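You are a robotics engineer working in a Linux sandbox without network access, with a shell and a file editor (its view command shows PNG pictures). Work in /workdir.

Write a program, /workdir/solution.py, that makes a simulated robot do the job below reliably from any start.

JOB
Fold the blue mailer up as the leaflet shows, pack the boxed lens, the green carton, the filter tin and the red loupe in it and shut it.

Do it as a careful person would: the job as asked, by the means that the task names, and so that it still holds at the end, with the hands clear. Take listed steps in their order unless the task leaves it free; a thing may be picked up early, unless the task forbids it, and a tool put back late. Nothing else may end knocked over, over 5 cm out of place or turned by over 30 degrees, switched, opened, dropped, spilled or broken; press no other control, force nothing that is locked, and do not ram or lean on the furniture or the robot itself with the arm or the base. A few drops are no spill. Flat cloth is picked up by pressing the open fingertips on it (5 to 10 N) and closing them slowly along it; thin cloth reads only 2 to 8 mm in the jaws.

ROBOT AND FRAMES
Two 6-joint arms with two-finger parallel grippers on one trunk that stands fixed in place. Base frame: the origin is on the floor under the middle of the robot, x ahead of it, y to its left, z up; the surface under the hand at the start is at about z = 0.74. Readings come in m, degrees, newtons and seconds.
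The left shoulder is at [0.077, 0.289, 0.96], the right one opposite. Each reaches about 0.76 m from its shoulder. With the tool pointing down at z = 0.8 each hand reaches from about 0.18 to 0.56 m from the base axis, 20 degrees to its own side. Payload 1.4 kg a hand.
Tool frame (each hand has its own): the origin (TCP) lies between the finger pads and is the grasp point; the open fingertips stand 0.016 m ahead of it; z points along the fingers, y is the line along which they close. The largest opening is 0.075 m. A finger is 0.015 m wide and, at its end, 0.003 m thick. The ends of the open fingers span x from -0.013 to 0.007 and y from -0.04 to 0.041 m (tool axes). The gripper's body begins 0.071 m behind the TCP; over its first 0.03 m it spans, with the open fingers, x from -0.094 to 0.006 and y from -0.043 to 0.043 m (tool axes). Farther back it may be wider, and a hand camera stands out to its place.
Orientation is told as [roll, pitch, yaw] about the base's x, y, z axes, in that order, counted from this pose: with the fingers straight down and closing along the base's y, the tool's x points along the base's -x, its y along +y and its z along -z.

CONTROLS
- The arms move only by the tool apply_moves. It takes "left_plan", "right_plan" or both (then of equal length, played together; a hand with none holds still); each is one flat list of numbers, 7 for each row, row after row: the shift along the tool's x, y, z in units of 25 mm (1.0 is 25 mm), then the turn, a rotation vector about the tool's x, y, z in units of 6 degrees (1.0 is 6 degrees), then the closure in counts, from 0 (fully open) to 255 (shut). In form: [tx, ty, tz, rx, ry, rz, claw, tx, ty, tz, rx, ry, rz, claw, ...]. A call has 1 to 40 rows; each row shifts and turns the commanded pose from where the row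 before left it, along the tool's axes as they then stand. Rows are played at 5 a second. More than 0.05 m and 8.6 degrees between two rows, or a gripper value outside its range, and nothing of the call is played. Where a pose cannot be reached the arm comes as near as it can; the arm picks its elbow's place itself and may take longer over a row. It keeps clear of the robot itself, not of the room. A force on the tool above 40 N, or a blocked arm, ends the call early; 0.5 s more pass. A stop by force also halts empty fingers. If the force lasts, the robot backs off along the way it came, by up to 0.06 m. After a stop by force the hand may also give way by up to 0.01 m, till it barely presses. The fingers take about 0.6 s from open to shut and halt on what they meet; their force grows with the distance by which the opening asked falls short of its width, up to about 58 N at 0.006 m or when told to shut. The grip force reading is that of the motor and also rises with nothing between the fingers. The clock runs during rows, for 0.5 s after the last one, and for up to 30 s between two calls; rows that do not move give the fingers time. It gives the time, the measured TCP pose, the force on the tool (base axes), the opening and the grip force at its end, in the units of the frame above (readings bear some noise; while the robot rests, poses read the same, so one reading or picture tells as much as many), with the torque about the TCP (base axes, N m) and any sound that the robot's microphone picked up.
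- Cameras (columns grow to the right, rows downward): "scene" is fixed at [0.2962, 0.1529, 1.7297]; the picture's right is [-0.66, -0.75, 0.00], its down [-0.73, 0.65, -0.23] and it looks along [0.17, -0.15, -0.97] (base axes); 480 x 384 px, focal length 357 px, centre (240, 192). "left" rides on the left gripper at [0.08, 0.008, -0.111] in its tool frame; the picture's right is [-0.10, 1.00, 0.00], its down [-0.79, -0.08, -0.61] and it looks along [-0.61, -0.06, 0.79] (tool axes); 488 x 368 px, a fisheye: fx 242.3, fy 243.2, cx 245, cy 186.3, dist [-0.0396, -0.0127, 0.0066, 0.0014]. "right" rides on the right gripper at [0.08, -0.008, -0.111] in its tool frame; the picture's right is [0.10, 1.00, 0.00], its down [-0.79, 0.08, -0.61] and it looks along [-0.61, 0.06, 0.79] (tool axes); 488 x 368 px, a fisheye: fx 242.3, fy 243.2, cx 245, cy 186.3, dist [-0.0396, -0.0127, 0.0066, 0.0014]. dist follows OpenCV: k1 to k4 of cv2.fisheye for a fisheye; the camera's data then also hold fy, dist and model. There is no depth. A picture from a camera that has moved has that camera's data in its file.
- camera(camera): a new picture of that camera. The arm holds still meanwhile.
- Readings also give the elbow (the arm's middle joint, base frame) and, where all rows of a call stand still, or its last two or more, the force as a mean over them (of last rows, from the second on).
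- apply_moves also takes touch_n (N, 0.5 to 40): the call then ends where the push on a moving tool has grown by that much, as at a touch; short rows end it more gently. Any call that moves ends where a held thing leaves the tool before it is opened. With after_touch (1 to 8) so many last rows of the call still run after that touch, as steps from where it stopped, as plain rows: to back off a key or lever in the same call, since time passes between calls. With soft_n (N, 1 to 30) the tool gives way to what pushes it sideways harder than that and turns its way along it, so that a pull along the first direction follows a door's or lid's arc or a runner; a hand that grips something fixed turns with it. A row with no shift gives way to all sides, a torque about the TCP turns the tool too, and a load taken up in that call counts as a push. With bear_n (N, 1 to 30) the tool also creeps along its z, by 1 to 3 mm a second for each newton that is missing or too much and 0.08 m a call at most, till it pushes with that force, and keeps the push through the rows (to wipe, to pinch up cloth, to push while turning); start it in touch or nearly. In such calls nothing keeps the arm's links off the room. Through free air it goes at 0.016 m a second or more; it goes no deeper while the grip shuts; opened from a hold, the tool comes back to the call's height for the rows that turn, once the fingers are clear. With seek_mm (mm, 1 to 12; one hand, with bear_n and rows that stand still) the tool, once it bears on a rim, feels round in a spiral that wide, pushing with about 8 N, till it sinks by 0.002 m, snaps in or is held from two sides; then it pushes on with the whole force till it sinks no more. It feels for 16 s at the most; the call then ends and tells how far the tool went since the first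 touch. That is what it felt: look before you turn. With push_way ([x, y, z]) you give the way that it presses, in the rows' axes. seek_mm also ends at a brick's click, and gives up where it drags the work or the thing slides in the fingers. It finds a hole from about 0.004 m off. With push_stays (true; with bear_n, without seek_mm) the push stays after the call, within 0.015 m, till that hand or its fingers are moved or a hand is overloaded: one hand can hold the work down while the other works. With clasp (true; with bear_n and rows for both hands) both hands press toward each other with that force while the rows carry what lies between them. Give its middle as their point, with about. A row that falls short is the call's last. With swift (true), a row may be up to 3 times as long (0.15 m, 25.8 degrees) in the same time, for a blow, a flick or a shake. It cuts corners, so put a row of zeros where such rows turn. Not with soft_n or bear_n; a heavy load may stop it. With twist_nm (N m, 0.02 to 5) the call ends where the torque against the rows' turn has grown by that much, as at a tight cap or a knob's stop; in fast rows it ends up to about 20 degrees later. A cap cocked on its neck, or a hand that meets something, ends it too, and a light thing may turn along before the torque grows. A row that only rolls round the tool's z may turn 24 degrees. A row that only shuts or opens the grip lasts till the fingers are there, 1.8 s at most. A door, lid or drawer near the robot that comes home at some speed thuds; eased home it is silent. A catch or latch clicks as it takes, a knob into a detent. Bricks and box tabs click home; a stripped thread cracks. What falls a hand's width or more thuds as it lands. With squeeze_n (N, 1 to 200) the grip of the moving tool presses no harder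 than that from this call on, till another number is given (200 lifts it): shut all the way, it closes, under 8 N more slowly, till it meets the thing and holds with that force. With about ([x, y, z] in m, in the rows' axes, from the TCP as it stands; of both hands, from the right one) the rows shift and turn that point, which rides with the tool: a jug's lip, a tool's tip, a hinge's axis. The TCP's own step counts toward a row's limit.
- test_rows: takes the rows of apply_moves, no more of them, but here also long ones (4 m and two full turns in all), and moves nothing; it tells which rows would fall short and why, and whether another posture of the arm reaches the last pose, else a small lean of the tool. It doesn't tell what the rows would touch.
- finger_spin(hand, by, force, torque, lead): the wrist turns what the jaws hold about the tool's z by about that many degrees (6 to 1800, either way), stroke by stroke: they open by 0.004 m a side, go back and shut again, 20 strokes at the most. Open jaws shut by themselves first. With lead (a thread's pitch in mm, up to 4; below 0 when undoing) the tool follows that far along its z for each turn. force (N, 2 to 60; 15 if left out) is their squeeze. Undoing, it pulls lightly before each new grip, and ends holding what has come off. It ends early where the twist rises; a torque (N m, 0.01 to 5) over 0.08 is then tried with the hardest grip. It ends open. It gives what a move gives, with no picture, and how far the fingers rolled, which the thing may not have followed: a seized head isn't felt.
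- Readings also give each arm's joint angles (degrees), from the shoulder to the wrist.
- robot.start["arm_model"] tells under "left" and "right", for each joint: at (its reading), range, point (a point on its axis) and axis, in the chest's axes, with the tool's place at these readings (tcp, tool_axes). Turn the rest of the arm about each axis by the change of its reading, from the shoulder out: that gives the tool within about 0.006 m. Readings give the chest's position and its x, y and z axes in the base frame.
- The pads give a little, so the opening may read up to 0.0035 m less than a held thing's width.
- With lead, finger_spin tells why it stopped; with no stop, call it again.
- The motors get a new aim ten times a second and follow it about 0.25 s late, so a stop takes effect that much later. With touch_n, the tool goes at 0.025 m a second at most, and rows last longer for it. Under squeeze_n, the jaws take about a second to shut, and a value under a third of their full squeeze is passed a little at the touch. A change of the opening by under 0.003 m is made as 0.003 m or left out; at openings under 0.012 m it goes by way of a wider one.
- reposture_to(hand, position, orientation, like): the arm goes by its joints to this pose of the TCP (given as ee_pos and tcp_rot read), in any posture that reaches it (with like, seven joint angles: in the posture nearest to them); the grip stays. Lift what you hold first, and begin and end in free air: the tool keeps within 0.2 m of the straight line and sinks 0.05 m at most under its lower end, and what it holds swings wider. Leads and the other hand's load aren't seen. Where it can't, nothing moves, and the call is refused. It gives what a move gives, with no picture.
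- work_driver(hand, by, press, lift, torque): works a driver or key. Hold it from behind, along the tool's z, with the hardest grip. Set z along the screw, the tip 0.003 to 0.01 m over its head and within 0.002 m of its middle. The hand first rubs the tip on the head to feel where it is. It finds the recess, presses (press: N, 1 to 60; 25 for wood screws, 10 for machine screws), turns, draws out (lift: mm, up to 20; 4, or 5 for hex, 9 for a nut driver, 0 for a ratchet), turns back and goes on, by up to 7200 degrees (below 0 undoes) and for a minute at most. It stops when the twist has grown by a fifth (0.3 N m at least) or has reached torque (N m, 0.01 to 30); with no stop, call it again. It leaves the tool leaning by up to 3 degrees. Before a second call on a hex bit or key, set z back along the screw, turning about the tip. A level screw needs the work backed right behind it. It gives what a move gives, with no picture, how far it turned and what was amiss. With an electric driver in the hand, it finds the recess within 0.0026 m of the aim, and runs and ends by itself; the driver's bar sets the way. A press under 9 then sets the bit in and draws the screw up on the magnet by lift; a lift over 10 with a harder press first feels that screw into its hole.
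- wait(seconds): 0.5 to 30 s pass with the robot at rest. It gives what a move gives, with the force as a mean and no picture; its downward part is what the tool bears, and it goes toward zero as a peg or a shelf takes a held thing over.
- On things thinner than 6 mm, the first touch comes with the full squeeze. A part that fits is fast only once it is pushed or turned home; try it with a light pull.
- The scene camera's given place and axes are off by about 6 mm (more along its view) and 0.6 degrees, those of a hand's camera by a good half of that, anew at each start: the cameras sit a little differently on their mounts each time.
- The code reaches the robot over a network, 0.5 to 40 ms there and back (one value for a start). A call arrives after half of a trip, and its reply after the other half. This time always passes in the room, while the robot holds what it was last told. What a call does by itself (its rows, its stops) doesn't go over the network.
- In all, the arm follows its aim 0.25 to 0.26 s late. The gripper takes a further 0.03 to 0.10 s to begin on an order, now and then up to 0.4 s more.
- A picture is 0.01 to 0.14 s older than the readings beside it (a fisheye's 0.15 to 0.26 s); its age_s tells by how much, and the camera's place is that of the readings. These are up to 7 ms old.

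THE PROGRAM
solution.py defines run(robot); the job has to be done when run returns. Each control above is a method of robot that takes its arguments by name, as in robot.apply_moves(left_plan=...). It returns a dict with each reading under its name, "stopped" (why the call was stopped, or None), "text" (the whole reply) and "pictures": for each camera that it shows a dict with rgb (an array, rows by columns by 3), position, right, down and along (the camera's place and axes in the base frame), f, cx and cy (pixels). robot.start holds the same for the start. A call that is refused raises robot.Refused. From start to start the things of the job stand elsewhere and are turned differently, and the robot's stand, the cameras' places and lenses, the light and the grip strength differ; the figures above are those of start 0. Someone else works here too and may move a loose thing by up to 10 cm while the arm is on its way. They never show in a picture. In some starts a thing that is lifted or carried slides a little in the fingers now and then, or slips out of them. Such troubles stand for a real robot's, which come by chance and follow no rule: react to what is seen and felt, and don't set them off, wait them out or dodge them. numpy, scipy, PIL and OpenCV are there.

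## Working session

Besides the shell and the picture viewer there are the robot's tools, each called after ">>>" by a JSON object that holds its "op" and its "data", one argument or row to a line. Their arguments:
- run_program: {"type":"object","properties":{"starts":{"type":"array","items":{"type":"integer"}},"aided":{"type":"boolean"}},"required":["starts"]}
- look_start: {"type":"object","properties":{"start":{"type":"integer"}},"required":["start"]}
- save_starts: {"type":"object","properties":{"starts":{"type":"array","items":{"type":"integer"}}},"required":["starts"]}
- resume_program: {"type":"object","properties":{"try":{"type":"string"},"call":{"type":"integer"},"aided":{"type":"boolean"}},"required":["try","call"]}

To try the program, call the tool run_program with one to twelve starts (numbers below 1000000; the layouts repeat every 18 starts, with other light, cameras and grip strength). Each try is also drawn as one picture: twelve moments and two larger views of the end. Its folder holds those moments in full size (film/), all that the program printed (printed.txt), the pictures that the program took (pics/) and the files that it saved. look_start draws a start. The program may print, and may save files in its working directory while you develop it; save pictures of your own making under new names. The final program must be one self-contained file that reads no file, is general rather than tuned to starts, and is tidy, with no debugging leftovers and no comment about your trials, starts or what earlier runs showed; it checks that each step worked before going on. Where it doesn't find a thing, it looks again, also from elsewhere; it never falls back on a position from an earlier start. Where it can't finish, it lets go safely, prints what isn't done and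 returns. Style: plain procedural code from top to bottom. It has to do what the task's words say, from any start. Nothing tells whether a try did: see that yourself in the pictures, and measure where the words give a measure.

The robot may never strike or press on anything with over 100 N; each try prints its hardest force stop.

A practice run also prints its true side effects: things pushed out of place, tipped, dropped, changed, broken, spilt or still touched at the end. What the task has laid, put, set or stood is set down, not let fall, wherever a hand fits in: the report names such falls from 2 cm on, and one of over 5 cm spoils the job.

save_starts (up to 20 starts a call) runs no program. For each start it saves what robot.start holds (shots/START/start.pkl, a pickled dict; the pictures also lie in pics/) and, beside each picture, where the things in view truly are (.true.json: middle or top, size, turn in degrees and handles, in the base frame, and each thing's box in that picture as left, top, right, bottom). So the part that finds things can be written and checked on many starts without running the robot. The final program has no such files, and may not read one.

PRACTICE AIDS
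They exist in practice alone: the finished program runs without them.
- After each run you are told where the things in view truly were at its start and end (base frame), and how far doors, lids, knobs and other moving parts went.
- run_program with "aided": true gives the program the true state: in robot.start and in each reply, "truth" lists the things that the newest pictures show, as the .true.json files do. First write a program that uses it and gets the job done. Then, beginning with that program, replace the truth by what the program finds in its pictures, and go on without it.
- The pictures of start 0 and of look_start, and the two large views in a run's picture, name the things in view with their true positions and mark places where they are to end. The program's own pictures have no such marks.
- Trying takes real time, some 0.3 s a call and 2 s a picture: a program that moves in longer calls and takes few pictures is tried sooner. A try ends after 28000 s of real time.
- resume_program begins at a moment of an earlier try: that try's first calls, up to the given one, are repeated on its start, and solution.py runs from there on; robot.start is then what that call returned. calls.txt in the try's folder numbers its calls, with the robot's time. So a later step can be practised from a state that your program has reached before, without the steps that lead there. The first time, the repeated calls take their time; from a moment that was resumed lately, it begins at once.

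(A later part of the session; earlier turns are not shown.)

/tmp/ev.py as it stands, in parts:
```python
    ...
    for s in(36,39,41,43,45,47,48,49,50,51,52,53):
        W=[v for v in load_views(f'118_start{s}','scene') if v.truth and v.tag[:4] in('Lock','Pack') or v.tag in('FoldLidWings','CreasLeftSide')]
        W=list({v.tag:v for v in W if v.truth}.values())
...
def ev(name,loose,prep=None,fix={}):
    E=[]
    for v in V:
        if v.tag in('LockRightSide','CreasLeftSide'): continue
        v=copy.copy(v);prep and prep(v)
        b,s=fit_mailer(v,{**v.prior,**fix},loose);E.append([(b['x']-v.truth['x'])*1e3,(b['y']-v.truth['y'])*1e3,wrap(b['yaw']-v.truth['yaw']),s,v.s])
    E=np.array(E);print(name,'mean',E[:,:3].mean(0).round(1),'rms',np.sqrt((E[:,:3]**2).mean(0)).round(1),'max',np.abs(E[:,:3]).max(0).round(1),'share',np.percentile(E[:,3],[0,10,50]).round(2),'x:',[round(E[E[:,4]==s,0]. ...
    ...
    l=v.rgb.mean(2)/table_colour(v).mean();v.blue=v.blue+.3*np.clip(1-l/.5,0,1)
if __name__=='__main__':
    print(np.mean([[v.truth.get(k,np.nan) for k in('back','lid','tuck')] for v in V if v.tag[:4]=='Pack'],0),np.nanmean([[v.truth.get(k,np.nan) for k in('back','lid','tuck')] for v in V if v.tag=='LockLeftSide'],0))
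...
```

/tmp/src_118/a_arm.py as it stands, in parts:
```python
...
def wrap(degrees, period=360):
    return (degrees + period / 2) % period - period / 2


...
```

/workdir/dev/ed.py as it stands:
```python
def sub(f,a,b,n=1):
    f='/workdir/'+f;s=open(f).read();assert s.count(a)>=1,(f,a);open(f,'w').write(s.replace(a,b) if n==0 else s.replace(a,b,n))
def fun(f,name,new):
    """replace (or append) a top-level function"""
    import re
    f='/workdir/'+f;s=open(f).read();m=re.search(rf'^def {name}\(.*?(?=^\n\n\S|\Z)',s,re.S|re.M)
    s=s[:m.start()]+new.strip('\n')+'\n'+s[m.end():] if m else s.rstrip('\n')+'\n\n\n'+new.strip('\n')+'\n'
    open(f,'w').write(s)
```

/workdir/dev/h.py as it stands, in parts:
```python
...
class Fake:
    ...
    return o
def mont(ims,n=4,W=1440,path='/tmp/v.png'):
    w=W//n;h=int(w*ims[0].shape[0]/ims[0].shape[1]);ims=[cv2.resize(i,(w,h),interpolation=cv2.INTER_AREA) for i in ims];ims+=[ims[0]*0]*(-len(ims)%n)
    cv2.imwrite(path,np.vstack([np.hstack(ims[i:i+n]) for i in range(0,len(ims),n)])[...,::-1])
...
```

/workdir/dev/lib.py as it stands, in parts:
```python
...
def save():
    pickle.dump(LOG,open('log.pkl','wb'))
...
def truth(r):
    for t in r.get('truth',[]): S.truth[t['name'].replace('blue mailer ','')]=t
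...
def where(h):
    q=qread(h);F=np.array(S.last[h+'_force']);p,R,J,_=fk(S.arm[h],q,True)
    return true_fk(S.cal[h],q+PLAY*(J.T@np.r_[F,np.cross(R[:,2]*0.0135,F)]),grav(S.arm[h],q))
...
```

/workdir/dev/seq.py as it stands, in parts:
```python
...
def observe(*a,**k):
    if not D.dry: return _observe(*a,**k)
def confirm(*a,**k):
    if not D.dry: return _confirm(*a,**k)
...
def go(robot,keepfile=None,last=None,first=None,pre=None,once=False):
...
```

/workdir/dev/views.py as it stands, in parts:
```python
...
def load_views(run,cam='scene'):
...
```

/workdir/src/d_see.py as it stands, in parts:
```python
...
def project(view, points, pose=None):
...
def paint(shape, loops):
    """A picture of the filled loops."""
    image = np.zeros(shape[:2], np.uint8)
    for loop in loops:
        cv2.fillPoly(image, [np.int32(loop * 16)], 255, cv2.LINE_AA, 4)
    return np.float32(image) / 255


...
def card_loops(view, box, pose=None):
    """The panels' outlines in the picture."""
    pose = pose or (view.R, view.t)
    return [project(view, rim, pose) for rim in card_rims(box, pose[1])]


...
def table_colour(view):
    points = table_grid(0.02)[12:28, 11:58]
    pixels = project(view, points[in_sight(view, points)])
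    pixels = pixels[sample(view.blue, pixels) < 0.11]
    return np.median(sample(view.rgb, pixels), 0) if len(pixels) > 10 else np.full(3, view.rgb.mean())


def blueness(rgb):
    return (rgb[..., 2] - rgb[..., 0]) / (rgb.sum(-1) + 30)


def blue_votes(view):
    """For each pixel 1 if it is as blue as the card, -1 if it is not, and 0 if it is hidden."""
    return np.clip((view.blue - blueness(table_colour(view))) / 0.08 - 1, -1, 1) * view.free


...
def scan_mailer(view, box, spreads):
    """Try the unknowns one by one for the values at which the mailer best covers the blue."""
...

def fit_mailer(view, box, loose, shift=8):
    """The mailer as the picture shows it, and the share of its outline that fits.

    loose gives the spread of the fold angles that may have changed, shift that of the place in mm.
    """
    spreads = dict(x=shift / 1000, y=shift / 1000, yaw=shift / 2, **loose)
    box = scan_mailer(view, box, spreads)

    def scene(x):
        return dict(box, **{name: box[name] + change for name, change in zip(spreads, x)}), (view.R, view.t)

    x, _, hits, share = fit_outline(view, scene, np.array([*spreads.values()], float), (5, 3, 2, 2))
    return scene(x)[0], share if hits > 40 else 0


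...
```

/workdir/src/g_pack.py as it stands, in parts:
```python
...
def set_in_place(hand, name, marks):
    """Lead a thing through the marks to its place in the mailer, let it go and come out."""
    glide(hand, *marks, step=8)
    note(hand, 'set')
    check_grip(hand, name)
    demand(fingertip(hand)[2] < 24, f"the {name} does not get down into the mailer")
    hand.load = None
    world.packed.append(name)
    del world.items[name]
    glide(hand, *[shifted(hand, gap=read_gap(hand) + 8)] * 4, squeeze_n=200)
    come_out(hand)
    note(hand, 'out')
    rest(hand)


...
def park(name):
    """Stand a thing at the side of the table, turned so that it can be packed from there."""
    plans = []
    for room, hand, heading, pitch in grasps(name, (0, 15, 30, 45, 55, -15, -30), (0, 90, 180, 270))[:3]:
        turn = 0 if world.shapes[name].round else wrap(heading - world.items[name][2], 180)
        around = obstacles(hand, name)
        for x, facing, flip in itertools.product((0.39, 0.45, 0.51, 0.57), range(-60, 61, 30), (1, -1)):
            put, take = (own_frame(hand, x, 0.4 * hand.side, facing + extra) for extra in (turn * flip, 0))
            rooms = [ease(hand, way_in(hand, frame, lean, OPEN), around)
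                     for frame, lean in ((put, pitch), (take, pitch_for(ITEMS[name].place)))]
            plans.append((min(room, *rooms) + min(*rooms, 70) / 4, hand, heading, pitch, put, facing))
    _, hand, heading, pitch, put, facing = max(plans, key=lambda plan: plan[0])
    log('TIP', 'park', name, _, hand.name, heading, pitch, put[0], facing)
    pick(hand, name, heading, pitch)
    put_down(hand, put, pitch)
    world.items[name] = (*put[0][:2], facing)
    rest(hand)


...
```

```bash
cd /workdir; cat dev/views.py | head -60; cat > /tmp/sh.py <<'E'
exec(open('/tmp/ev.py').read().split("if __name__")[0])
ims=[]
for v in V:
    if v.tag=='FoldLidWings' :
        c=np.int32(project(v,np.array([v.truth['x']+.02,v.truth['y'],TABLE+.03])))
        im=np.uint8(v.rgb.clip(0,255))[max(c[1]-55,0):c[1]+55,max(c[0]-55,0):c[0]+55]
        im=cv2.resize(im,(385,385),interpolation=cv2.INTER_CUBIC);cv2.putText(im,str(v.s),(5,20),0,.7,(255,0,0),2);ims.append(im)
ims+= [ims[0]*0]*(12-len(ims))
from PIL import Image
Image.fromarray(np.vstack([np.hstack(ims[i:i+4]) for i in(0,4,8)])).save('/tmp/v.png')
E
cd /tmp && python3 /tmp/sh.py
```

```text
exec(open('/workdir/dev/h.py').read())
def load_views(run,cam='scene'):
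    out=[]
    for p in pickle.load(open(glob.glob(f'/workdir/runs/{run}/pics.pkl')[0],'rb')):
        if 'view' not in p or (cam and p['cam'] not in cam): continue
        v=SimpleNamespace(**p['view']);v.rgb=cv2.GaussianBlur(np.float32(p['pic']['rgb']),(0,0),.6);sh=v.rgb.shape[:2]
        v.free=np.float32(np.unpackbits(p['free'])[:sh[0]*sh[1]].reshape(sh));v.blue=(v.rgb[...,2]-v.rgb[...,0])/(v.rgb.sum(2)+30)
        if p['cam']=='scene': v.votes=blue_votes(v)
        v.tag,v.n,v.cam,v.prior,v.items,v.raw=p['tag'],p['n'],p['cam'],p['box'],p['items'],p['pic']['rgb'];v.truth=v.true_items=None;v.reply=p['reply']
        if p['gauge'] and p['truth']:
            world.gauge=p['gauge'];D.truth=p['all'];D.fresh={t['name'].replace('blue mailer ','') for t in p['truth']};v.truth=truth_box();v.fresh=D.fresh
            v.true_items={n:to_mine(*D.truth[n]['centre'][:2],D.truth[n]['yaw']) for n in ITEMS if n in D.truth}
        out.append(v)
    return out
def crop(v,box,k=4,r=85):
    c=np.int32(project(v,np.array([v.truth['x'],v.truth['y'],.78])));o=overlay(v,box,k=k) if box else cv2.resize(v.raw,None,fx=k,fy=k,interpolation=cv2.INTER_CUBIC)
    o=np.pad(o,((r*k,r*k),(r*k,r*k),(0,0)));return o[c[1]*k:(c[1]+2*r)*k,c[0]*k:(c[0]+2*r)*k]
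```

View /tmp/v.png

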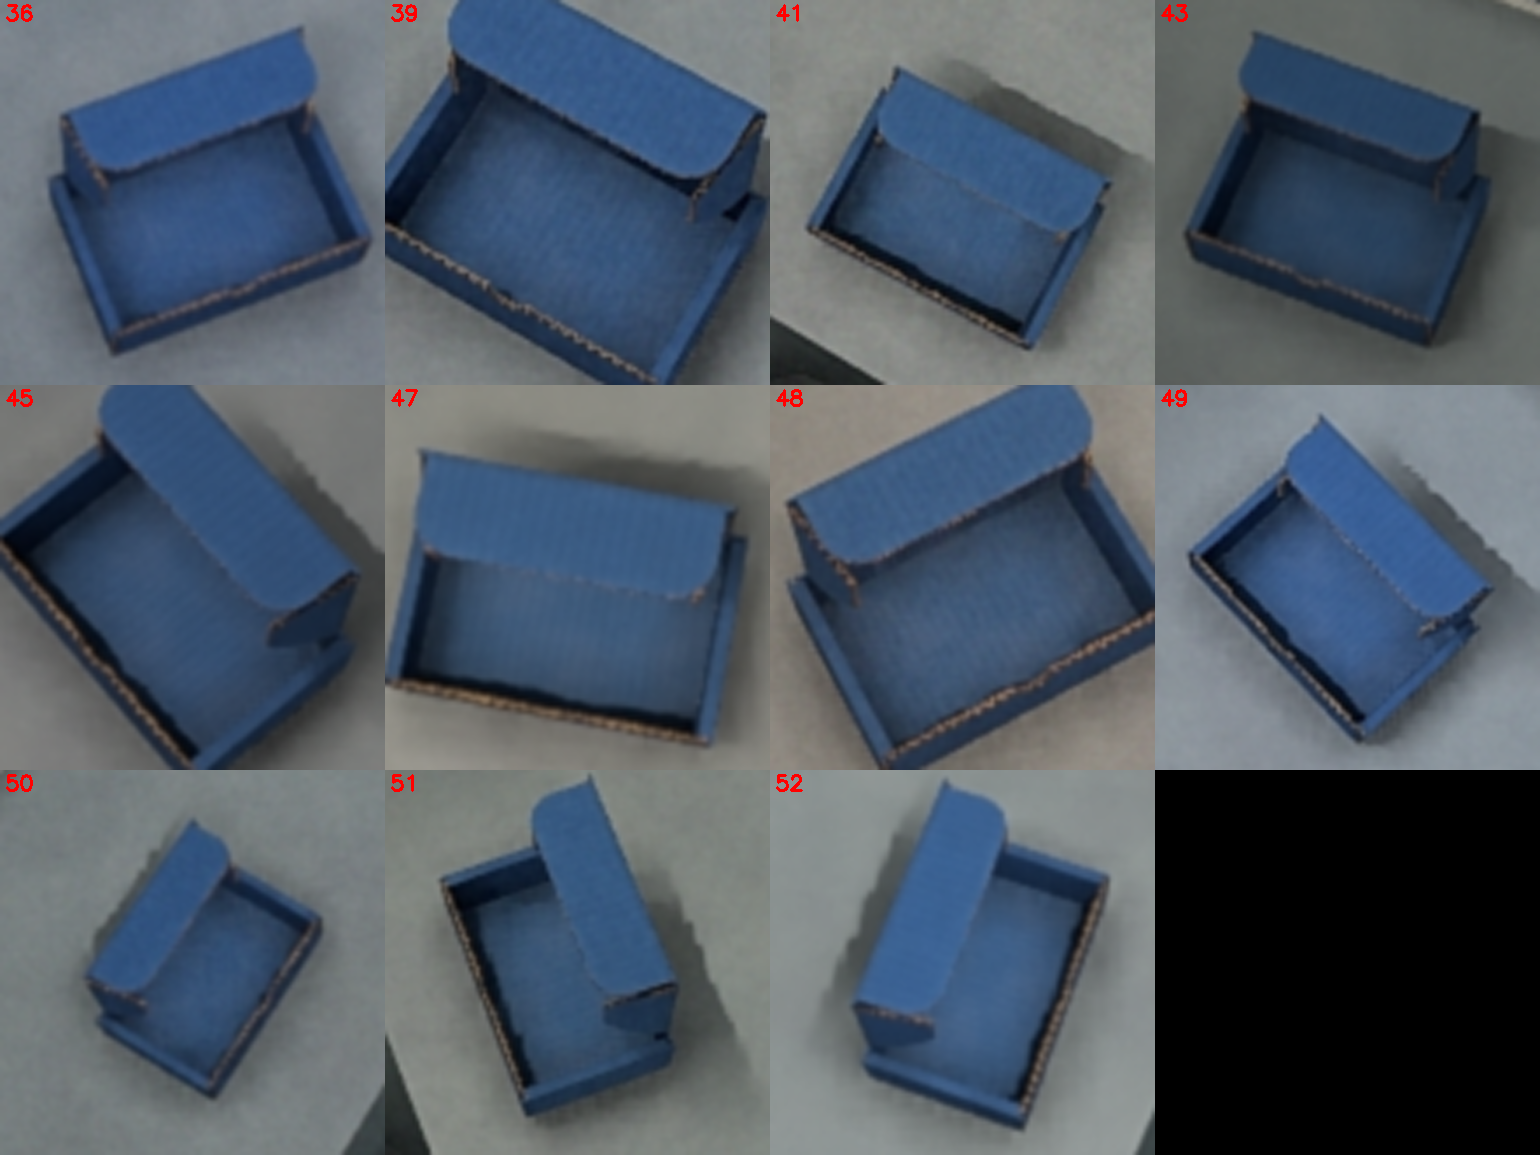

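```bash
cd /tmp; cat > /tmp/e2.py <<'E'
exec(open('/tmp/ev.py').read().split("if __name__")[0])
from multiprocessing import Pool
def mk(lim,w,close=0,votes=True):
    def prep(v):
        l=v.rgb.mean(2)/table_colour(v).mean();d=np.clip((lim-l)/.15,0,1)
        tb=blueness(table_colour(v))
        b=np.maximum(v.blue,tb+w*d) if w else v.blue
        b=np.where(d>0,b,v.blue)
        if close: b=cv2.morphologyEx(np.float32(b),cv2.MORPH_CLOSE,np.ones((close,close)))
        v.blue=b
        if votes: v.votes=np.clip((v.blue-tb)/.08-1,-1,1)*v.free
    return prep
J=[('now',{},None),('.45',{},mk(.45,.3)),('.55',{},mk(.55,.3)),('.55c',{},mk(.55,.3,3)),('.55 fix',{},mk(.55,.3),dict(back=90,lid=0,tuck=79)),('now fix',{},None,dict(back=90,lid=0,tuck=79)),('.55 loose',dict(lid=2,tuck=6),mk(.55,.3),dict(back=90,lid=0,tuck=79))]
def f(i): ev(*J[i])
with Pool(7) as p: p.map(f,range(len(J)))
E
nproc; OMP_NUM_THREADS=1 python3 /tmp/e2.py
```

```text
2
.55 mean [ 1.8 -0.6 -0. ] rms [3.5 1.7 0.7] max [9.6 3.7 1.4] share [0.49 0.62 0.72] x: [1.0, -0.2, 2.4, -0.2, 5.7, 2.7, -0.1, 1.5, 0.3, 2.5, 4.8, -2.4]
.45 mean [ 2.1 -0.5 -0.1] rms [3.8 1.6 0.6] max [10.   4.1  1.9] share [0.53 0.63 0.72] x: [1.1, -0.1, 3.4, -0.3, 6.0, 2.4, -0.0, 2.7, 0.8, 2.8, 5.6, -2.5]
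.55c mean [ 1.1 -0.7  0.1] rms [2.4 2.  0.8] max [6.5 4.9 2.6] share [0.45 0.59 0.72] x: [1.0, -0.2, 2.2, -0.2, 1.5, 2.1, -0.1, -1.2, 0.0, 2.4, 4.6, -2.6]
.55 fix mean [ 1.9 -0.6 -0. ] rms [2.7 1.6 0.6] max [7.4 3.4 1.4] share [0.6  0.65 0.77] x: [1.7, 0.5, 2.4, 0.5, 3.9, 2.7, 0.5, 1.4, 0.5, 2.8, 4.3, -0.0]
now mean [ 2.1 -0.5 -0.1] rms [4.3 1.5 0.6] max [10.1  4.   1.7] share [0.35 0.62 0.72] x: [1.2, -0.0, 4.6, -0.2, 6.0, 0.9, 0.1, 2.5, 0.4, 3.6, 5.8, -6.3]
now fix mean [ 2.7 -0.3 -0.1] rms [3.7 1.3 0.5] max [8.5 3.6 1.7] share [0.51 0.62 0.74] x: [1.9, 0.7, 4.5, 0.6, 5.5, 2.9, 0.6, 2.5, 0.7, 4.1, 6.3, 0.2]
.55 loose mean [ 1.3 -0.5 -0. ] rms [2.4 1.5 0.6] max [8.5 3.3 1.5] share [0.66 0.75 0.84] x: [0.3, -0.3, 2.0, -0.4, 3.2, 2.7, -0.1, 1.1, -0.5, 2.2, 4.0, -0.8]
```

```bash
cd /tmp; cat > /tmp/e3.py <<'E'
exec(open('/tmp/e2.py').read().split("J=[")[0])
F=dict(back=90,lid=0,tuck=79)
ims=[]
for v in V:
    if v.tag[:4]=='Pack' and v.s in(45,52,47,41) and v.tag=='PackLens':
        v=copy.copy(v);mk(.55,.3,3)(v);b,s=fit_mailer(v,{**v.prior,**F},dict(lid=2,tuck=6))
        print(v.s,[round((b[k]-v.truth[k])*1e3,1) for k in'xy'],[(k,round(b[k]),round(v.truth[k])) for k in('front','back','lid','tuck')])
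        k=6;row=[]
        for bb in(b,v.truth):
            im=cv2.resize(np.uint8(v.rgb.clip(0,255)),None,fx=k,fy=k,interpolation=cv2.INTER_CUBIC)
            for l in card_loops(v,bb): cv2.polylines(im,[np.int32((l+.5)*k)],True,(255,255,0),1)
            c=np.int32(project(v,np.array([v.truth['x'],v.truth['y'],TABLE+.06])))*k
            im=np.pad(im,((400,400),(400,400),(0,0)));row.append(im[c[1]+30:c[1]+770,c[0]+30:c[0]+770])
        ims.append(np.vstack(row))
from PIL import Image
Image.fromarray(np.hstack([ims[1],ims[3]])).save('/tmp/v.png')
E
python3 /tmp/e3.py
```

```text
41 [np.float64(1.7), np.float64(0.5)] [('front', 90, 91), ('back', 90, 90), ('lid', -1, -1), ('tuck', 81, 84)]
45 [np.float64(-1.0), np.float64(-2.3)] [('front', 90, 90), ('back', 90, 90), ('lid', -3, -1), ('tuck', 78, 80)]
47 [np.float64(3.8), np.float64(-2.7)] [('front', 90, 90), ('back', 90, 90), ('lid', 1, 1), ('tuck', 77, 80)]
52 [np.float64(3.6), np.float64(0.8)] [('front', 90, 90), ('back', 90, 90), ('lid', -1, -1), ('tuck', 82, 81)]
```

View /tmp/v.png

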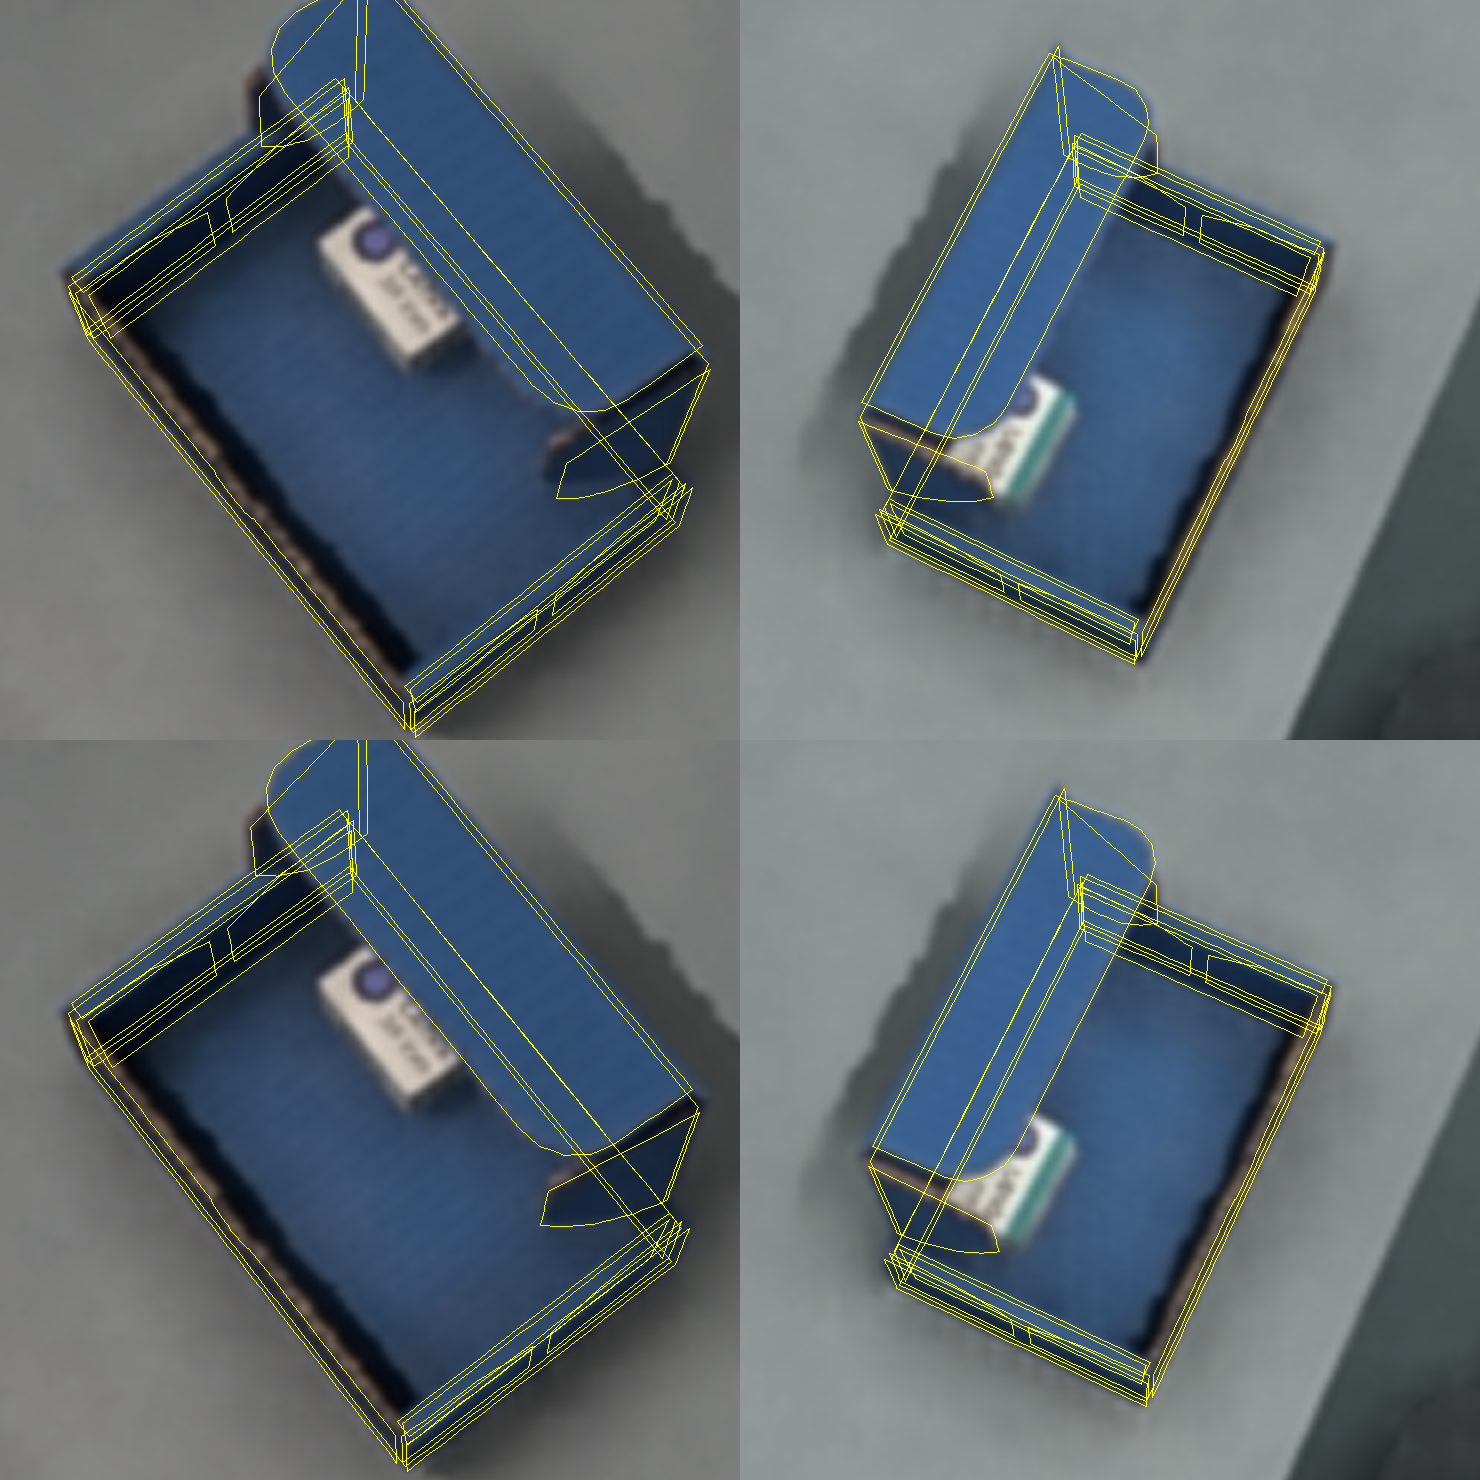

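```bash
cd /workdir; cat > /tmp/p.py <<'E'
import sys;sys.path.insert(0,'/workdir/dev')
from ed import *
sub('src/d_see.py','''def fit_mailer(view, box, loose, shift=8):''','''def with_shadows(view, box):
    """The view with the deep shadows at this mailer's walls counted as card."""
    table, near = table_colour(view), cv2.dilate(paint(view.rgb.shape, card_loops(view, box)), np.ones((9, 9)))
    dark = np.clip((0.55 - view.rgb.mean(2) / table.mean()) / 0.15, 0, 1) * near
    blue = np.maximum(view.blue, np.where(dark > 0, blueness(table) + 0.3 * dark, -1))
    view = SimpleNamespace(**{**vars(view), "blue": cv2.morphologyEx(np.float32(blue), cv2.MORPH_CLOSE, np.ones((3, 3)))})
    view.votes = np.where(near > 0, blue_votes(view), view.votes)
    return view


def fit_mailer(view, box, loose, shift=8):''')
sub('src/d_see.py','''    box = scan_mailer(view, box, spreads)

''','''    if box["front"] > 60 and box["back"] > 60:
        view = with_shadows(view, box)
    box = scan_mailer(view, box, spreads)

''')
E
python3 /tmp/p.py; grep -n "observe(\|confirm(\|box.update\|box\[.*\] = " src/f_fold.py src/e_*.py; cat > /tmp/e4.py <<'E'
exec(open('/workdir/dev/views.py').read())
_w=with_shadows
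R={}
for s in(36,41,43,45,47,49,51,52):
    W=[v for v in load_views(f'118_start{s}','scene') if v.truth and v.prior and v.prior.get('front',0)>60 and v.prior.get('back',0)>60 and v.tag[:4] not in('Pack','Stra')]
    for v in {v.tag:v for v in W}.values():
        e=[]
        for w in(lambda v,b:v,_w):
            with_shadows=w
            b,sh=fit_mailer(v,{**v.prior,**{k:v.truth[k] for k in('back','lid','tuck','front') if k in v.truth}},{});e+=[(b['x']-v.truth['x'])*1e3,(b['y']-v.truth['y'])*1e3,wrap(b['yaw']-v.truth['yaw']),sh]
        R.setdefault(v.tag,[]).append(e)
for t,e in R.items(): e=np.array(e);print(t.ljust(18),np.sqrt((e**2).mean(0)).round(1),np.abs(e).max(0).round(1)[[0,4]])
E
cd /tmp; python3 /tmp/e4.py
```

```text
src/f_fold.py:109:    world.box["front"] = 18
src/f_fold.py:112:    observe()
src/f_fold.py:120:        world.box["tuck"] = 18
src/f_fold.py:124:    world.box["tuck"] = 92
src/f_fold.py:130:    confirm("tuck", 0)
src/f_fold.py:138:        world.box["back"] = 15
src/f_fold.py:146:    world.box.update(back=71, tuck=85)
src/f_fold.py:149:    confirm("back", 0, back=8)
src/f_fold.py:159:    world.box.update(front=87, fearL=-38, fearR=-38)
src/f_fold.py:162:    confirm("front", 18, front=5, back=3)
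src/f_fold.py:195:    box.update(x=last[0], y=0, yaw=-90)
src/f_fold.py:198:    observe(back=2)
src/f_fold.py:243:    world.box["bear" + hand.letter] = 90
src/f_fold.py:246:    confirm("bear" + hand.letter, 0, back=2)
src/f_fold.py:254:    world.box["fear" + hand.letter] = 90
src/f_fold.py:257:    confirm("fear" + hand.letter, -38, back=2)
src/f_fold.py:274:    world.box["back"] = 88
src/f_fold.py:282:    world.box["back"] = angle
src/f_fold.py:305:    world.box.update({outer: 46, "top" + hand.letter: 9})
src/f_fold.py:308:    confirm(outer, 0, back=2, **{outer: 6})
src/f_fold.py:377:        world.box.update({outer: 65, top: 52, inner: 55})
src/f_fold.py:385:    world.box.update({outer: 90, top: 90, inner: 90})
src/f_fold.py:386:    observe()
src/f_fold.py:408:    world.box["wing" + hand.letter] = 28
src/f_fold.py:429:    world.box["wing" + hand.letter] = 98
src/f_fold.py:444:    world.box["back"] = 90
src/f_fold.py:445:    confirm("wingL", 20)
src/f_fold.py:446:    confirm("wingR", 20)
src/e_tpush.py:107:        observe(far=True)
FoldFrontWall      [0.5 0.9 0.2 0.7 0.5 0.7 0.2 0.7] [0.8 0.9]
TurnMaile          [1.1 0.4 0.1 0.9 1.  0.3 0.1 0.9] [1.9 1.5]
FoldRightBackEar   [1.2 0.2 0.2 0.8 0.8 0.2 0.1 0.9] [2.5 1.4]
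FoldRightFrontEar  [1.  0.3 0.1 0.9 0.8 0.3 0.1 0.9] [1.6 1.6]
CreasRightSide     [1.  0.6 0.2 0.8 0.8 0.6 0.2 0.9] [1.6 1.4]
LockRightSide      [1.9 1.7 0.4 0.8 1.4 1.7 0.3 0.8] [3.3 2.1]
FoldLeftBackEar    [2.1 1.5 0.5 0.8 1.7 1.6 0.4 0.8] [3.6 2.2]
FoldLeftFrontEar   [2.5 1.8 0.6 0.7 1.7 1.8 0.4 0.8] [3.7 3.3]
CreasLeftSide      [2.4 2.4 0.8 0.7 1.7 2.3 0.5 0.8] [4.7 3.1]
LockLeftSide       [3.  2.2 0.7 0.7 2.4 2.1 0.5 0.8] [4.7 4.5]
FoldLidWings       [3.4 1.9 0.5 0.7 2.3 1.8 0.5 0.8] [5.5 4.3]
```

```bash
cd /workdir; sed -n 1,260p src/f_fold.py
```

```text
# ---------------------------------------------------------------- folding

def hold(hand, u, v, tool, push=0, load=20, z=1, aside=0):
    """Press the card down with the shut fingertips."""
    travel(hand, mark(hand, (u - aside, v, z + 30), tool))
    glide(hand, mark(hand, (u, v, z), tool), mark(hand, (u, v, z), tool, force=(-push, 0, -load)))


def let_go(hand, shift=(0, 0, 90)):
    glide(hand, shifted(hand, (0, 0, 3)))
    glide(hand, shifted(hand, shift), step=20)
    rest(hand)


def pinch(hand, pose):
    """Shut the fingers on the card."""
    glide(hand, *[pose] * 5)
    if read_gap(hand) > 8:
        glide(hand, *[pose] * 3)
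    log('TIP pinch', round(read_gap(hand), 1))
    demand(0.6 < read_gap(hand) < 8, "the fingers have not caught the card")


def crack(hand, hinge, length, v=0):
    """Break the crease of a flap that lies flat: push on its edge with a pad and lift it by friction.

    The first lift is short. After it the edge stands higher on the pad, which gives the next one a better hold.
    """
    def pad(r, z, push=0, lift=0):
        return mark(hand, (hinge + r, v, z), (0, 0, 12), 57, 1, (-push, 0, lift))

    def raised(angle, push, lift):
        return pad(*polar(length - 2, angle), push, lift)

    travel(hand, pad(length + 9, 90))
    for top in (17, 34, 34, 34, 34):
        glide(hand, pad(length + 9, 15), step=20)
        glide(hand, pad(length + 9, 0), pad(length + 5, 0, 0, -4), *(pad(length - 2, 0, push, -4) for push in (3, 5, 8, 12)),
              raised(7, 12, 0), raised(13, 12, 2), raised(21, 11, 3), step=4)
        lift = 3
        for _ in range(6):
            r, _, z = fingertip(hand, 1) - [hinge, 0, 0]
            angle, held = np.degrees(np.arctan2(z, r)), length - 14 < np.hypot(r, z) < length + 8 and r > 0.4 * length
            note(hand, f'top {top} lift {lift} angle {angle:.0f} {held}', 1)
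            if angle > top or not held:
                break
            lift += 1
            glide(hand, raised(angle + 10, np.interp(angle, (18, 34), (11, 5)), lift * np.interp(angle, (18, 34), (1, 0.5))), step=4)
        glide(hand, pad(r + 3, z, 2), pad(length + 20, z + 5), step=8)
        if held and angle > 30:
            glide(hand, pad(length + 25, 80), step=20)
            return
    raise Trouble("a crease does not give way")


def on_arc(hand, hinge, v, stations):
    """Marks for shut fingertips that push a flap round. A station: radius, angle, the hand's roll, force."""
    marks = []
    for radius, angle, roll, force in stations:
        cos, sin = polar(1, angle)
        marks.append(mark(hand, (hinge + radius * cos, v, radius * sin + 1.5), (0, 15, roll), force=(-force * sin, 0, force * cos)))
    return marks


def raise_flap(hand, hinge, length, v):
    """Get under a cracked flap and push it past the upright."""
    r = length - 12
    glide(hand, mark(hand, (hinge + length + 14, v, 30), (0, 15, 40)), step=20)
    glide(hand, *on_arc(hand, hinge, v, [(length + 14, 2, 40, 0)]))
    follow(hand, *on_arc(hand, hinge, v, [(length + 10, 2, 40, 0), (r + 3, 4, 40, 1), (r + 2, 20, 40, 3), (r, 45, 40, 4), (r, 68, 40, 5),
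                                          (r, 88, 40, 5), (r, 106, 40, 5), (r, 122, 40, 6), (r, 138, 40, 6)]))


def leave_flap(hand, hinge, v, radius):
    """Let a flap that is pressed over come back slowly."""
    glide(hand, *on_arc(hand, hinge, v, [(radius, 130, 40, 3), (radius - 2, 110, 40, 0), (radius, 85, 40, 0), (radius + 10, 50, 40, 0)]))
    note(hand, 'left')


def press_wall(hand, v, *stations):
    """Press down on a wall that leans in. The force is so steep that it also keeps the mailer from sliding."""
    marks = []
    for angle, load in stations:
        u, z = polar(46, angle)
        marks.append(mark(hand, (59 + u, v, z + 1.5), (0, 5, 38), force=(-0.25 * load, 0, -load)))
    glide(hand, *marks)
    note(hand, stations[-1])


def lift_by_flap(hand, hinge, length, angle):
    """Break the crease of a flat panel: take the flap that stands at its end and lift it."""
    def grip(z, gap, turn=0):
        r, z = rot(Z, turn)[:2, :2] @ [length - 4, z]
        return mark(hand, (hinge + r, 0, z), (0, 10, -0.7 * turn), gap)

    travel(hand, grip(100, 45))
    glide(hand, grip(24, 45), step=12)
    pinch(hand, grip(24, 0))
    glide(hand, *(grip(24, 0, turn) for turn in np.linspace(5, angle, 5)))
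    note(hand, 'lifted')
    glide(hand, grip(24, 0, angle / 2.5), step=10)
    glide(hand, *[grip(24, 45, angle / 2.5)] * 3, grip(90, 45, angle / 2.5), step=12)


def start_front_wall(hand):
    """Break the front wall's crease while the mailer still lies flat and firm."""
    hold(other(hand), 0, 20, (0, 10, 45), push=4)
    crack(hand, 59, 58, 28)
    world.box["front"] = 18
    rest(hand)
    let_go(other(hand), (0, 0, 40))
    observe()


def fold_tuck(hand):
    """Fold the tuck flap right over onto the lid, so that it then stays a little past the upright."""
    hold(other(hand), -150, 0, (90, 45, 0), push=6)
    if world.box["tuck"] < 10:
        crack(hand, 232, 51)
        world.box["tuck"] = 18
    else:
        travel(hand, mark(hand, (308, 0, 80), (0, 15, 40)))
    raise_flap(hand, 232, 51, 0)
    world.box["tuck"] = 92
    glide(hand, *on_arc(hand, 232, 0, [(35, 160, 35, 8), (35, 178, 32, 9), (35, 178, 32, 14)]))
    note(hand, 'pressed')
    leave_flap(hand, 232, 0, 35)
    let_go(hand)
    let_go(other(hand), (0, 0, 40))
    confirm("tuck", 0)


def fold_back_wall(hand):
    """Fold the back wall well over. It springs back till the lid leans out of the way."""
    hold(other(hand), 28, 0, (0, 2, 52), load=18, push=2)
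    if world.box["back"] < 10:
        lift_by_flap(hand, 59, 173, 42)
        world.box["back"] = 15
        glide(hand, mark(hand, (262, 0, 110), (0, 15, 45)), step=20)
    else:
        travel(hand, mark(hand, (262, 0, 45), (0, 15, 45)))
    glide(hand, mark(hand, (262, 0, 20), (0, 15, 45)), step=20)
    glide(hand, *on_arc(hand, 59, 0, [(200, 4, 45, 0), (160, 7, 48, 0), (155, 25, 50, 1), (140, 42, 50, 1), (95, 55, 50, 2)]))
    follow(hand, *on_arc(hand, 59, 0, [(52, 70, 45, 4), (48, 90, 40, 5), (48, 106, 40, 5), (48, 120, 40, 6), (47, 132, 40, 6)]))
    leave_flap(hand, 59, 0, 46)
    world.box.update(back=71, tuck=85)
    let_go(hand, (150, 0, 0))
    let_go(other(hand), (60, 0, 60))
    confirm("back", 0, back=8)
    demand(world.box["back"] > 57, "the back wall leans too far out")


def fold_front_wall(hand):
    hold(other(hand), 22, -40, (40, 35, -20), push=4, aside=10)
    travel(hand, mark(hand, (131, 24, 60), (0, 15, 40)))
    raise_flap(hand, 59, 58, 24)
    press_wall(hand, 24, (145, 12), (155, 20), (165, 24))
    leave_flap(hand, 59, 24, 44)
    world.box.update(front=87, fearL=-38, fearR=-38)
    let_go(hand)
    let_go(other(hand), (-10, -10, 70))
    confirm("front", 18, front=5, back=3)
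    demand(world.box["front"] > 78, "the front wall leans too far out")


def work_place():
    """How far out the mailer stands while its sides are folded: the hands need room from the trunk and from the leaflet."""
    return 0.392 + 0.1 * (world.far - 0.6)


def in_place(slack=1):
    box = world.box
    return max(abs(box["x"] - work_place()) / 0.016, abs(box["y"]) / 0.025, abs(wrap(box["yaw"] + 90)) / 6) < slack


def turn_mailer(hand):
    """Unless the mailer stands in the middle with its lid away from the robot, take its front wall and slide it there."""
    if in_place():
        return
    box = world.box
    first = np.array([box["x"], box["y"], wrap(box["yaw"] + 90) - 90 * hand.side])
    last = np.array([work_place(), 0, -90 * hand.side])

    def grip(z, gap, share=0):
        frame = own_frame(hand, *(first + (last - first) * share))
        return mark(hand, (-62, -28, z), (0, 20, 0), gap, frame=frame)

    travel(hand, grip(100, 45))
    glide(hand, grip(28, 45), step=12)
    pinch(hand, grip(28, 0))
    glide(hand, *(grip(32, 0, share) for share in np.linspace(0, 1, 19)), step=8)
    follow(hand, grip(31, 0, 1), most=3)
    glide(hand, grip(28, 0, 1))
    note(hand, 'carried')
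    box.update(x=last[0], y=0, yaw=-90)
    glide(hand, *[grip(28, 45, 1)] * 3, grip(100, 45, 1), step=12)
    rest(hand)
    observe(back=2)
    demand(in_place(), "the mailer has not come along")


def hold_front(hand, load=12, push=0, lift=0):
    """Take the front wall, which sets it upright, and press the mailer down by it, or lift it by so many mm."""
    def grip(v, z, gap, force=(0, 0, 0)):
        return mark(hand, (30, v, z), (90, 38, 0), gap, force=force)

    if not hand.holds:
        travel(hand, grip(-65, 95, 45))
        glide(hand, grip(-63, 25, 45), step=12)
        pinch(hand, grip(-59, 25, 0))
        world.box["front"], hand.holds = 90, "front"
    glide(hand, grip(-59, 25 + lift, 0), grip(-58, 25 + lift, 0, (-push, 0, -load)))
    note(hand, 'front')


def leave_front(hand):
    hand.holds = None
    glide(hand, shifted(hand), *[shifted(hand, gap=35)] * 3)
    glide(hand, shifted(hand, (0, -3, 75)), step=15)
    rest(hand)


def turn_ear(hand, end, stations):
    """Lead an ear round its upright crease with the shut fingertips. A station: the ear's angle, the tool's angles."""
    marks = []
    for angle, tool in stations:
        cos, sin = polar(1, angle)
        marks.append(mark(hand, (90 + 38 * cos + 5 * sin, end * (61 - 38 * sin + 5 * cos), 18), tool))
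    glide(hand, marks[0])
    follow(hand, *marks[1:], most=5)
    tool = stations[-4][1]
    glide(hand, *marks[-2:-5:-1], mark(hand, (135, end * 10, 18), tool), mark(hand, (150, -10, 90), tool), step=10)
    note(hand, 'left')


def fold_back_ear(hand):
    angle = world.box["back"]
    hold_lid(other(hand))
    travel(hand, mark(hand, (175, 128, 60), (3, 10, 50)))
    glide(hand, mark(hand, (140, 125, 18), (8, 8, 52)), step=12)
    turn_ear(hand, 1, [(-65, (10, 5, 54)), (-30, (10, 0, 56)), (0, (0, 0, 56)), (30, (-5, 5, 56)), (60, (-10, 10, 56)),
                       (90, (-20, 15, 56)), (120, (-25, 22, 56)), (150, (-30, 30, 54)), (173, (-25, 42, 52))])
    world.box["bear" + hand.letter] = 90
    rest(hand)
    leave_lid(other(hand), angle)
    confirm("bear" + hand.letter, 0, back=2)


def fold_front_ear(hand):
    hold_front(other(hand))
    travel(hand, mark(hand, (102, -106, 80), (70, 37, -2)))
    turn_ear(hand, -1, [(-68, (70, 37, -2)), (-35, (62, 39, -1)), (0, (53, 42, 3)), (30, (45, 44, 11)), (60, (38, 42, 22)),
                        (90, (30, 35, 32)), (120, (20, 25, 40)), (150, (5, 15, 42)), (173, (0, 12, 42))])
    world.box["fear" + hand.letter] = 90
    rest(hand)
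    leave_front(other(hand))
    confirm("fear" + hand.letter, -38, back=2)


def at_lid(hand, out, angle, gap, force=(0, 0, 0)):
```

```bash
cd /workdir; sed -n 260,450p src/f_fold.py
```

```text
def at_lid(hand, out, angle, gap, force=(0, 0, 0)):
    """A mark on the lid, with the back wall folded by this angle, or so many mm farther out along the fingers."""
    up, aside = polar(out, 68)
    v, z = polar(104 + up, angle)
    return mark(hand, (69 + aside, 59 + v, z), (90, 68, 0), gap, force=force)


def hold_lid(hand, push=0, load=12):
    """Take the lid from the side and hold the back wall upright: if it leans, its ear stands too high for the side wall."""
    angle = world.box["back"]
    travel(hand, at_lid(hand, 95, angle, 65))
    glide(hand, at_lid(hand, 0, angle, 65), step=12)
    pinch(hand, at_lid(hand, 0, angle, 0))
    glide(hand, at_lid(hand, 0, 88, 0), at_lid(hand, 0, 88, 0, (-push, 0, -load)))
    world.box["back"] = 88
    note(hand, 'lid')


def leave_lid(hand, angle):
    """Let the back wall come back to about this angle, and let go."""
    glide(hand, at_lid(hand, 0, 88, 0), *[at_lid(hand, 0, angle, 50)] * 3)
    glide(hand, at_lid(hand, 95, angle, 50), step=12)
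    world.box["back"] = angle
    rest(hand)


def at_side(hand, radius, angle, force=0, roll=42, gap=0, v=-8):
    """A mark for the inner fingertip under a side that is turned up by this angle."""
    cos, sin = polar(1, angle)
    place = (93 + radius * cos + 2 * sin, v, radius * sin + 2)
    return mark(hand, place, (0, 45 - 0.4 * roll, roll), gap, -1, (-force * sin, 0, force * cos))


def crease_side(hand):
    """Break the three creases of a side. The other hand lifts the mailer for the fingertips to get under it."""
    hold_front(other(hand))
    travel(hand, at_side(hand, 150, 20, v=-25))
    hold_front(other(hand), 0, lift=24)
    follow(hand, at_side(hand, 138, 1.5, v=-25), at_side(hand, 112, 2, v=-25), at_side(hand, 110, 8, v=-22))
    hold_front(other(hand), 20, 3)
    follow(hand, at_side(hand, 106, 16, 1, v=-18), at_side(hand, 100, 32, 2, v=-12), at_side(hand, 96, 50, 2),
           at_side(hand, 94, 70, 2), at_side(hand, 94, 88, 2), at_side(hand, 94, 98, 3), at_side(hand, 94, 106, 4), most=6)
    glide(hand, *(at_side(hand, 94, angle) for angle in (90, 60, 30)), at_side(hand, 150, 25))
    note(hand, 'creased')
    outer = "outer" + hand.letter
    world.box.update({outer: 46, "top" + hand.letter: 9})
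    rest(hand)
    leave_front(other(hand))
    confirm(outer, 0, back=2, **{outer: 6})
    demand(world.box[outer] > 30, "the side has sprung back")


def raise_side(hand):
    """Stand a creased side up with the inner fingertip, and open the hand meanwhile."""
    travel(hand, at_side(hand, 150, 15))
    glide(hand, at_side(hand, 110, 15), at_side(hand, 84, 30, 1))
    follow(hand, at_side(hand, 73, 48, 2, 42, 10), at_side(hand, 71, 66, 2, 36, 35), at_side(hand, 71, 80, 3, 30, 55), most=4)
    glide(hand, at_side(hand, 71, 88, 3, 26, 55))
    note(hand, 'raised', -1)


def roll_side(hand, *stations):
    """Lead the inner fingertip over a side while the outer finger backs its outer wall. A station: place, roll, opening, force."""
    for u, v, z, roll, gap, force in stations:
        glide(hand, mark(hand, (u, v, z), (0, 45 - 0.4 * roll, roll), gap, -1, force))
        note(hand, (u, z), -1)


def fold_top(hand):
    """Fold the narrow top of a side first: the farther it is folded, the more readily the tabs go into their slots."""
    roll_side(hand, (92, -6, 73, 26, 55, (-8, 0, -3)), (89, -4, 73, 26, 55, (-9, 0, -5)), (83, 0, 69, 26, 52, (-6, 0, -8)),
              (78, 0, 61, 26, 45, (-3, 0, -9)), (75, -4, 65, 26, 42, (-1, 0, -2)))


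def catch_side(hand):
    """Stand a side up again that has been rolled and has sprung open."""
    travel(hand, mark(hand, (125, -8, 110), (0, 28, 42), 70, -1))
    roll_side(hand, (112, -8, 80, 42, 70, (0, 0, 0)), (82, -8, 82, 36, 56, (-2, 0, 0)), (64, -10, 72, 28, 48, (-3, 0, 0)))


def lock_side(hand):
    """Pinch the wall, which brings its tabs over their slots, and press on its top with the palm till they click."""
    def palm(z, gap, load=0):
        return mark(hand, (90 - max(gap - 16, 0) / 2, 28, z), (0, 51, 0), gap, force=(0, 1, -load), at=PALM)

    def squeeze(*stations):
        glide(hand, *(palm(*station) for station in stations for _ in range(3)), step=3)
        note(hand, stations[-1], 1)

    follow(hand, palm(24, 30))
    note(hand, 'palm', 1)
    squeeze((23, 22), (23, 17), (23, 12), (23, 6))
    for gap in (9, 9, 10, 8, 9, 11):
        squeeze((19, 18), (18, 15), (18, gap), (18, gap))
        for opening, load in (gap, 4), (gap, 7), (14, 7), (gap, 7), (gap, 11), (14, 10), (gap, 10), (gap, 15), (gap, 19):
            if not world.clicks:
                squeeze((12, opening, load))
        glide(hand, palm(12, gap, 3))
        if world.clicks:
            squeeze((12, 14, 3), (12, 14, 16))
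            break
    glide(hand, palm(12, 14, 3), *[palm(18, 20)] * 2, *[palm(22, 30)] * 2)
    glide(hand, shifted(hand, (0, -30, 16)), shifted(hand, (0, -50, 50)), shifted(hand, (20, -65, 90)), step=12)


def close_side(hand):
    """Roll a side over the ears into a double wall, and lock it."""
    outer, top, inner = (panel + hand.letter for panel in ("outer", "top", "inner"))
    if not world.troubled:
        world.clicks = 0
    if not world.clicks:
        hold_lid(other(hand), 2)
        if world.box[top] < 30:
            raise_side(hand)
            fold_top(hand)
        else:
            catch_side(hand)
        world.box.update({outer: 65, top: 52, inner: 55})
        roll_side(hand, (60, -10, 63, 25, 45, (-2, 0, -2)), (56, -12, 48, 10, 44, (-1, 0, -4)), (58, -12, 38, 0, 40, (0, 0, -5)),
                  (62, -2, 28, 0, 36, (0, 2, -2)), (67, 12, 24, 0, 31, (0, 3, 0)))
        demand(fingertip(hand, -1)[2] < 32, "the inner wall does not go down")
        D.skip or lock_side(hand)
        rest(hand)
        leave_lid(other(hand), 87 if world.clicks else 80)
        demand(world.clicks, "the tabs have not clicked into their slots")
    world.box.update({outer: 90, top: 90, inner: 90})
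    observe()


def at_wing(hand, radius, angle, z, tool, gap, finger=0, force=0, behind=0):
    """A mark on the arc of a wing, with the lid upright."""
    cos, sin = polar(1, angle)
    lean = z / np.tan(np.radians(world.box["back"]))
    place = (82 + radius * cos + behind * sin, 60 + lean - radius * sin + behind * cos, z)
    return mark(hand, place, tool, gap, finger, (-force * sin, -force * cos, 0))


def twist_wing(hand):
    """Break a wing's crease by turning the wing between the fingers."""
    def grip(radius, angle, gap):
        return at_wing(hand, radius, angle, 120 + (radius - 22) / 2, (90 - angle, 60, 0), gap)

    travel(hand, grip(85, 0, 40))
    glide(hand, grip(22, 0, 40), step=12)
    pinch(hand, grip(22, 0, 0))
    glide(hand, *(grip(22, angle, 0) for angle in range(10, 61, 10)))
    note(hand, 'turned')
    glide(hand, grip(22, 30, 0), *[grip(22, 30, 25)] * 3, grip(75, 30, 25), step=10)
    world.box["wing" + hand.letter] = 28


def by_wing(hand, radius, angle, gap, force=0):
    """A mark for the front fingertip behind a wing."""
    return at_wing(hand, radius, angle, 106, (90, 68, 0), gap, -1, force, 3)


def wrap_wing(hand):
    """Fold a wing flat onto the lid with one finger while the other backs the lid, and keep hold of both."""
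    travel(hand, by_wing(hand, 75, -5, 50))
    follow(hand, *(by_wing(hand, *station) for station in (
        (34, -5, 50), (33, 40, 55, 2), (33, 75, 58, 3), (32, 100, 58, 3), (31, 125, 46, 3))), most=4)
    glide(hand, *(by_wing(hand, *station) for station in ((29, 150, 28, 3), (27, 172, 12, 2), *[(27, 176, 0)] * 4)))
    note(hand, 'wrapped')
    demand(read_gap(hand) > 3.5, "a wing has slipped off the finger")
    glide(hand, (*hand.aim, 0, wrench(-6 * Z, hand.aim[1] @ TIP)))


def leave_wing(hand):
    glide(hand, *(by_wing(hand, *station) for station in ((27, 176, 0), (27, 150, 30), (33, 110, 58), (50, 60, 62), (90, 30, 62))))
    world.box["wing" + hand.letter] = 98
    rest(hand)


def fold_wings():
    left, right = world.hands.values()
    hold_lid(right, load=6)
    twist_wing(left)
    wrap_wing(left)
    glide(right, at_lid(right, 0, 88, 0), *[at_lid(right, 0, 88, 40)] * 3)
    glide(right, at_lid(right, 95, 88, 40), step=12)
    twist_wing(right)
    wrap_wing(right)
    leave_wing(left)
    leave_wing(right)
    world.box["back"] = 90
    confirm("wingL", 20)
    confirm("wingR", 20)
```

```bash
cd /workdir; cat > /tmp/p.py <<'E'
import sys;sys.path.insert(0,'/workdir/dev')
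from ed import *
f='src/f_fold.py'
sub(f,'''    world.box["back"] = 90
    confirm("wingL", 20)
    confirm("wingR", 20)''','''    world.box.update(back=90, tuck=80)
    confirm("wingL", 20, lid=2, tuck=6)
    confirm("wingR", 20, lid=2)''')
sub(f,'''inner: 90})
    observe()''','''inner: 90})
    observe(back=2)''')
f='src/g_pack.py'
sub(f,'''        del world.items[name]
    observe()''','''        del world.items[name]
    observe(lid=2)''')
sub(f,'''itertools.product((0.39, 0.45, 0.51, 0.57), range''','''itertools.product(np.linspace(max(0.39, world.far - 0.36), 0.57, 4), range''')
E
python3 /tmp/p.py; cat > solution.py <<'E'
exec(open('/workdir/dev/seq.py').read())
def run(robot): go(robot)
if __name__=='__main__': go(Fake(1))
E
cd /tmp; time python3 /workdir/solution.py 2>&1 | tail -20 | cut -c1-220
```

```text
Trying to slide the mailer into place: the mailer does not come into place.
TIP retry SlideMailePlace call 277: the mailer does not come into place | station_mailer:108
Trying to slide the mailer into place: the mailer does not come into place.
TIP retry SlideMailePlace call 367: the mailer does not come into place | station_mailer:108
real	1m59.289s
user	1m53.688s
sys	0m6.158s
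```

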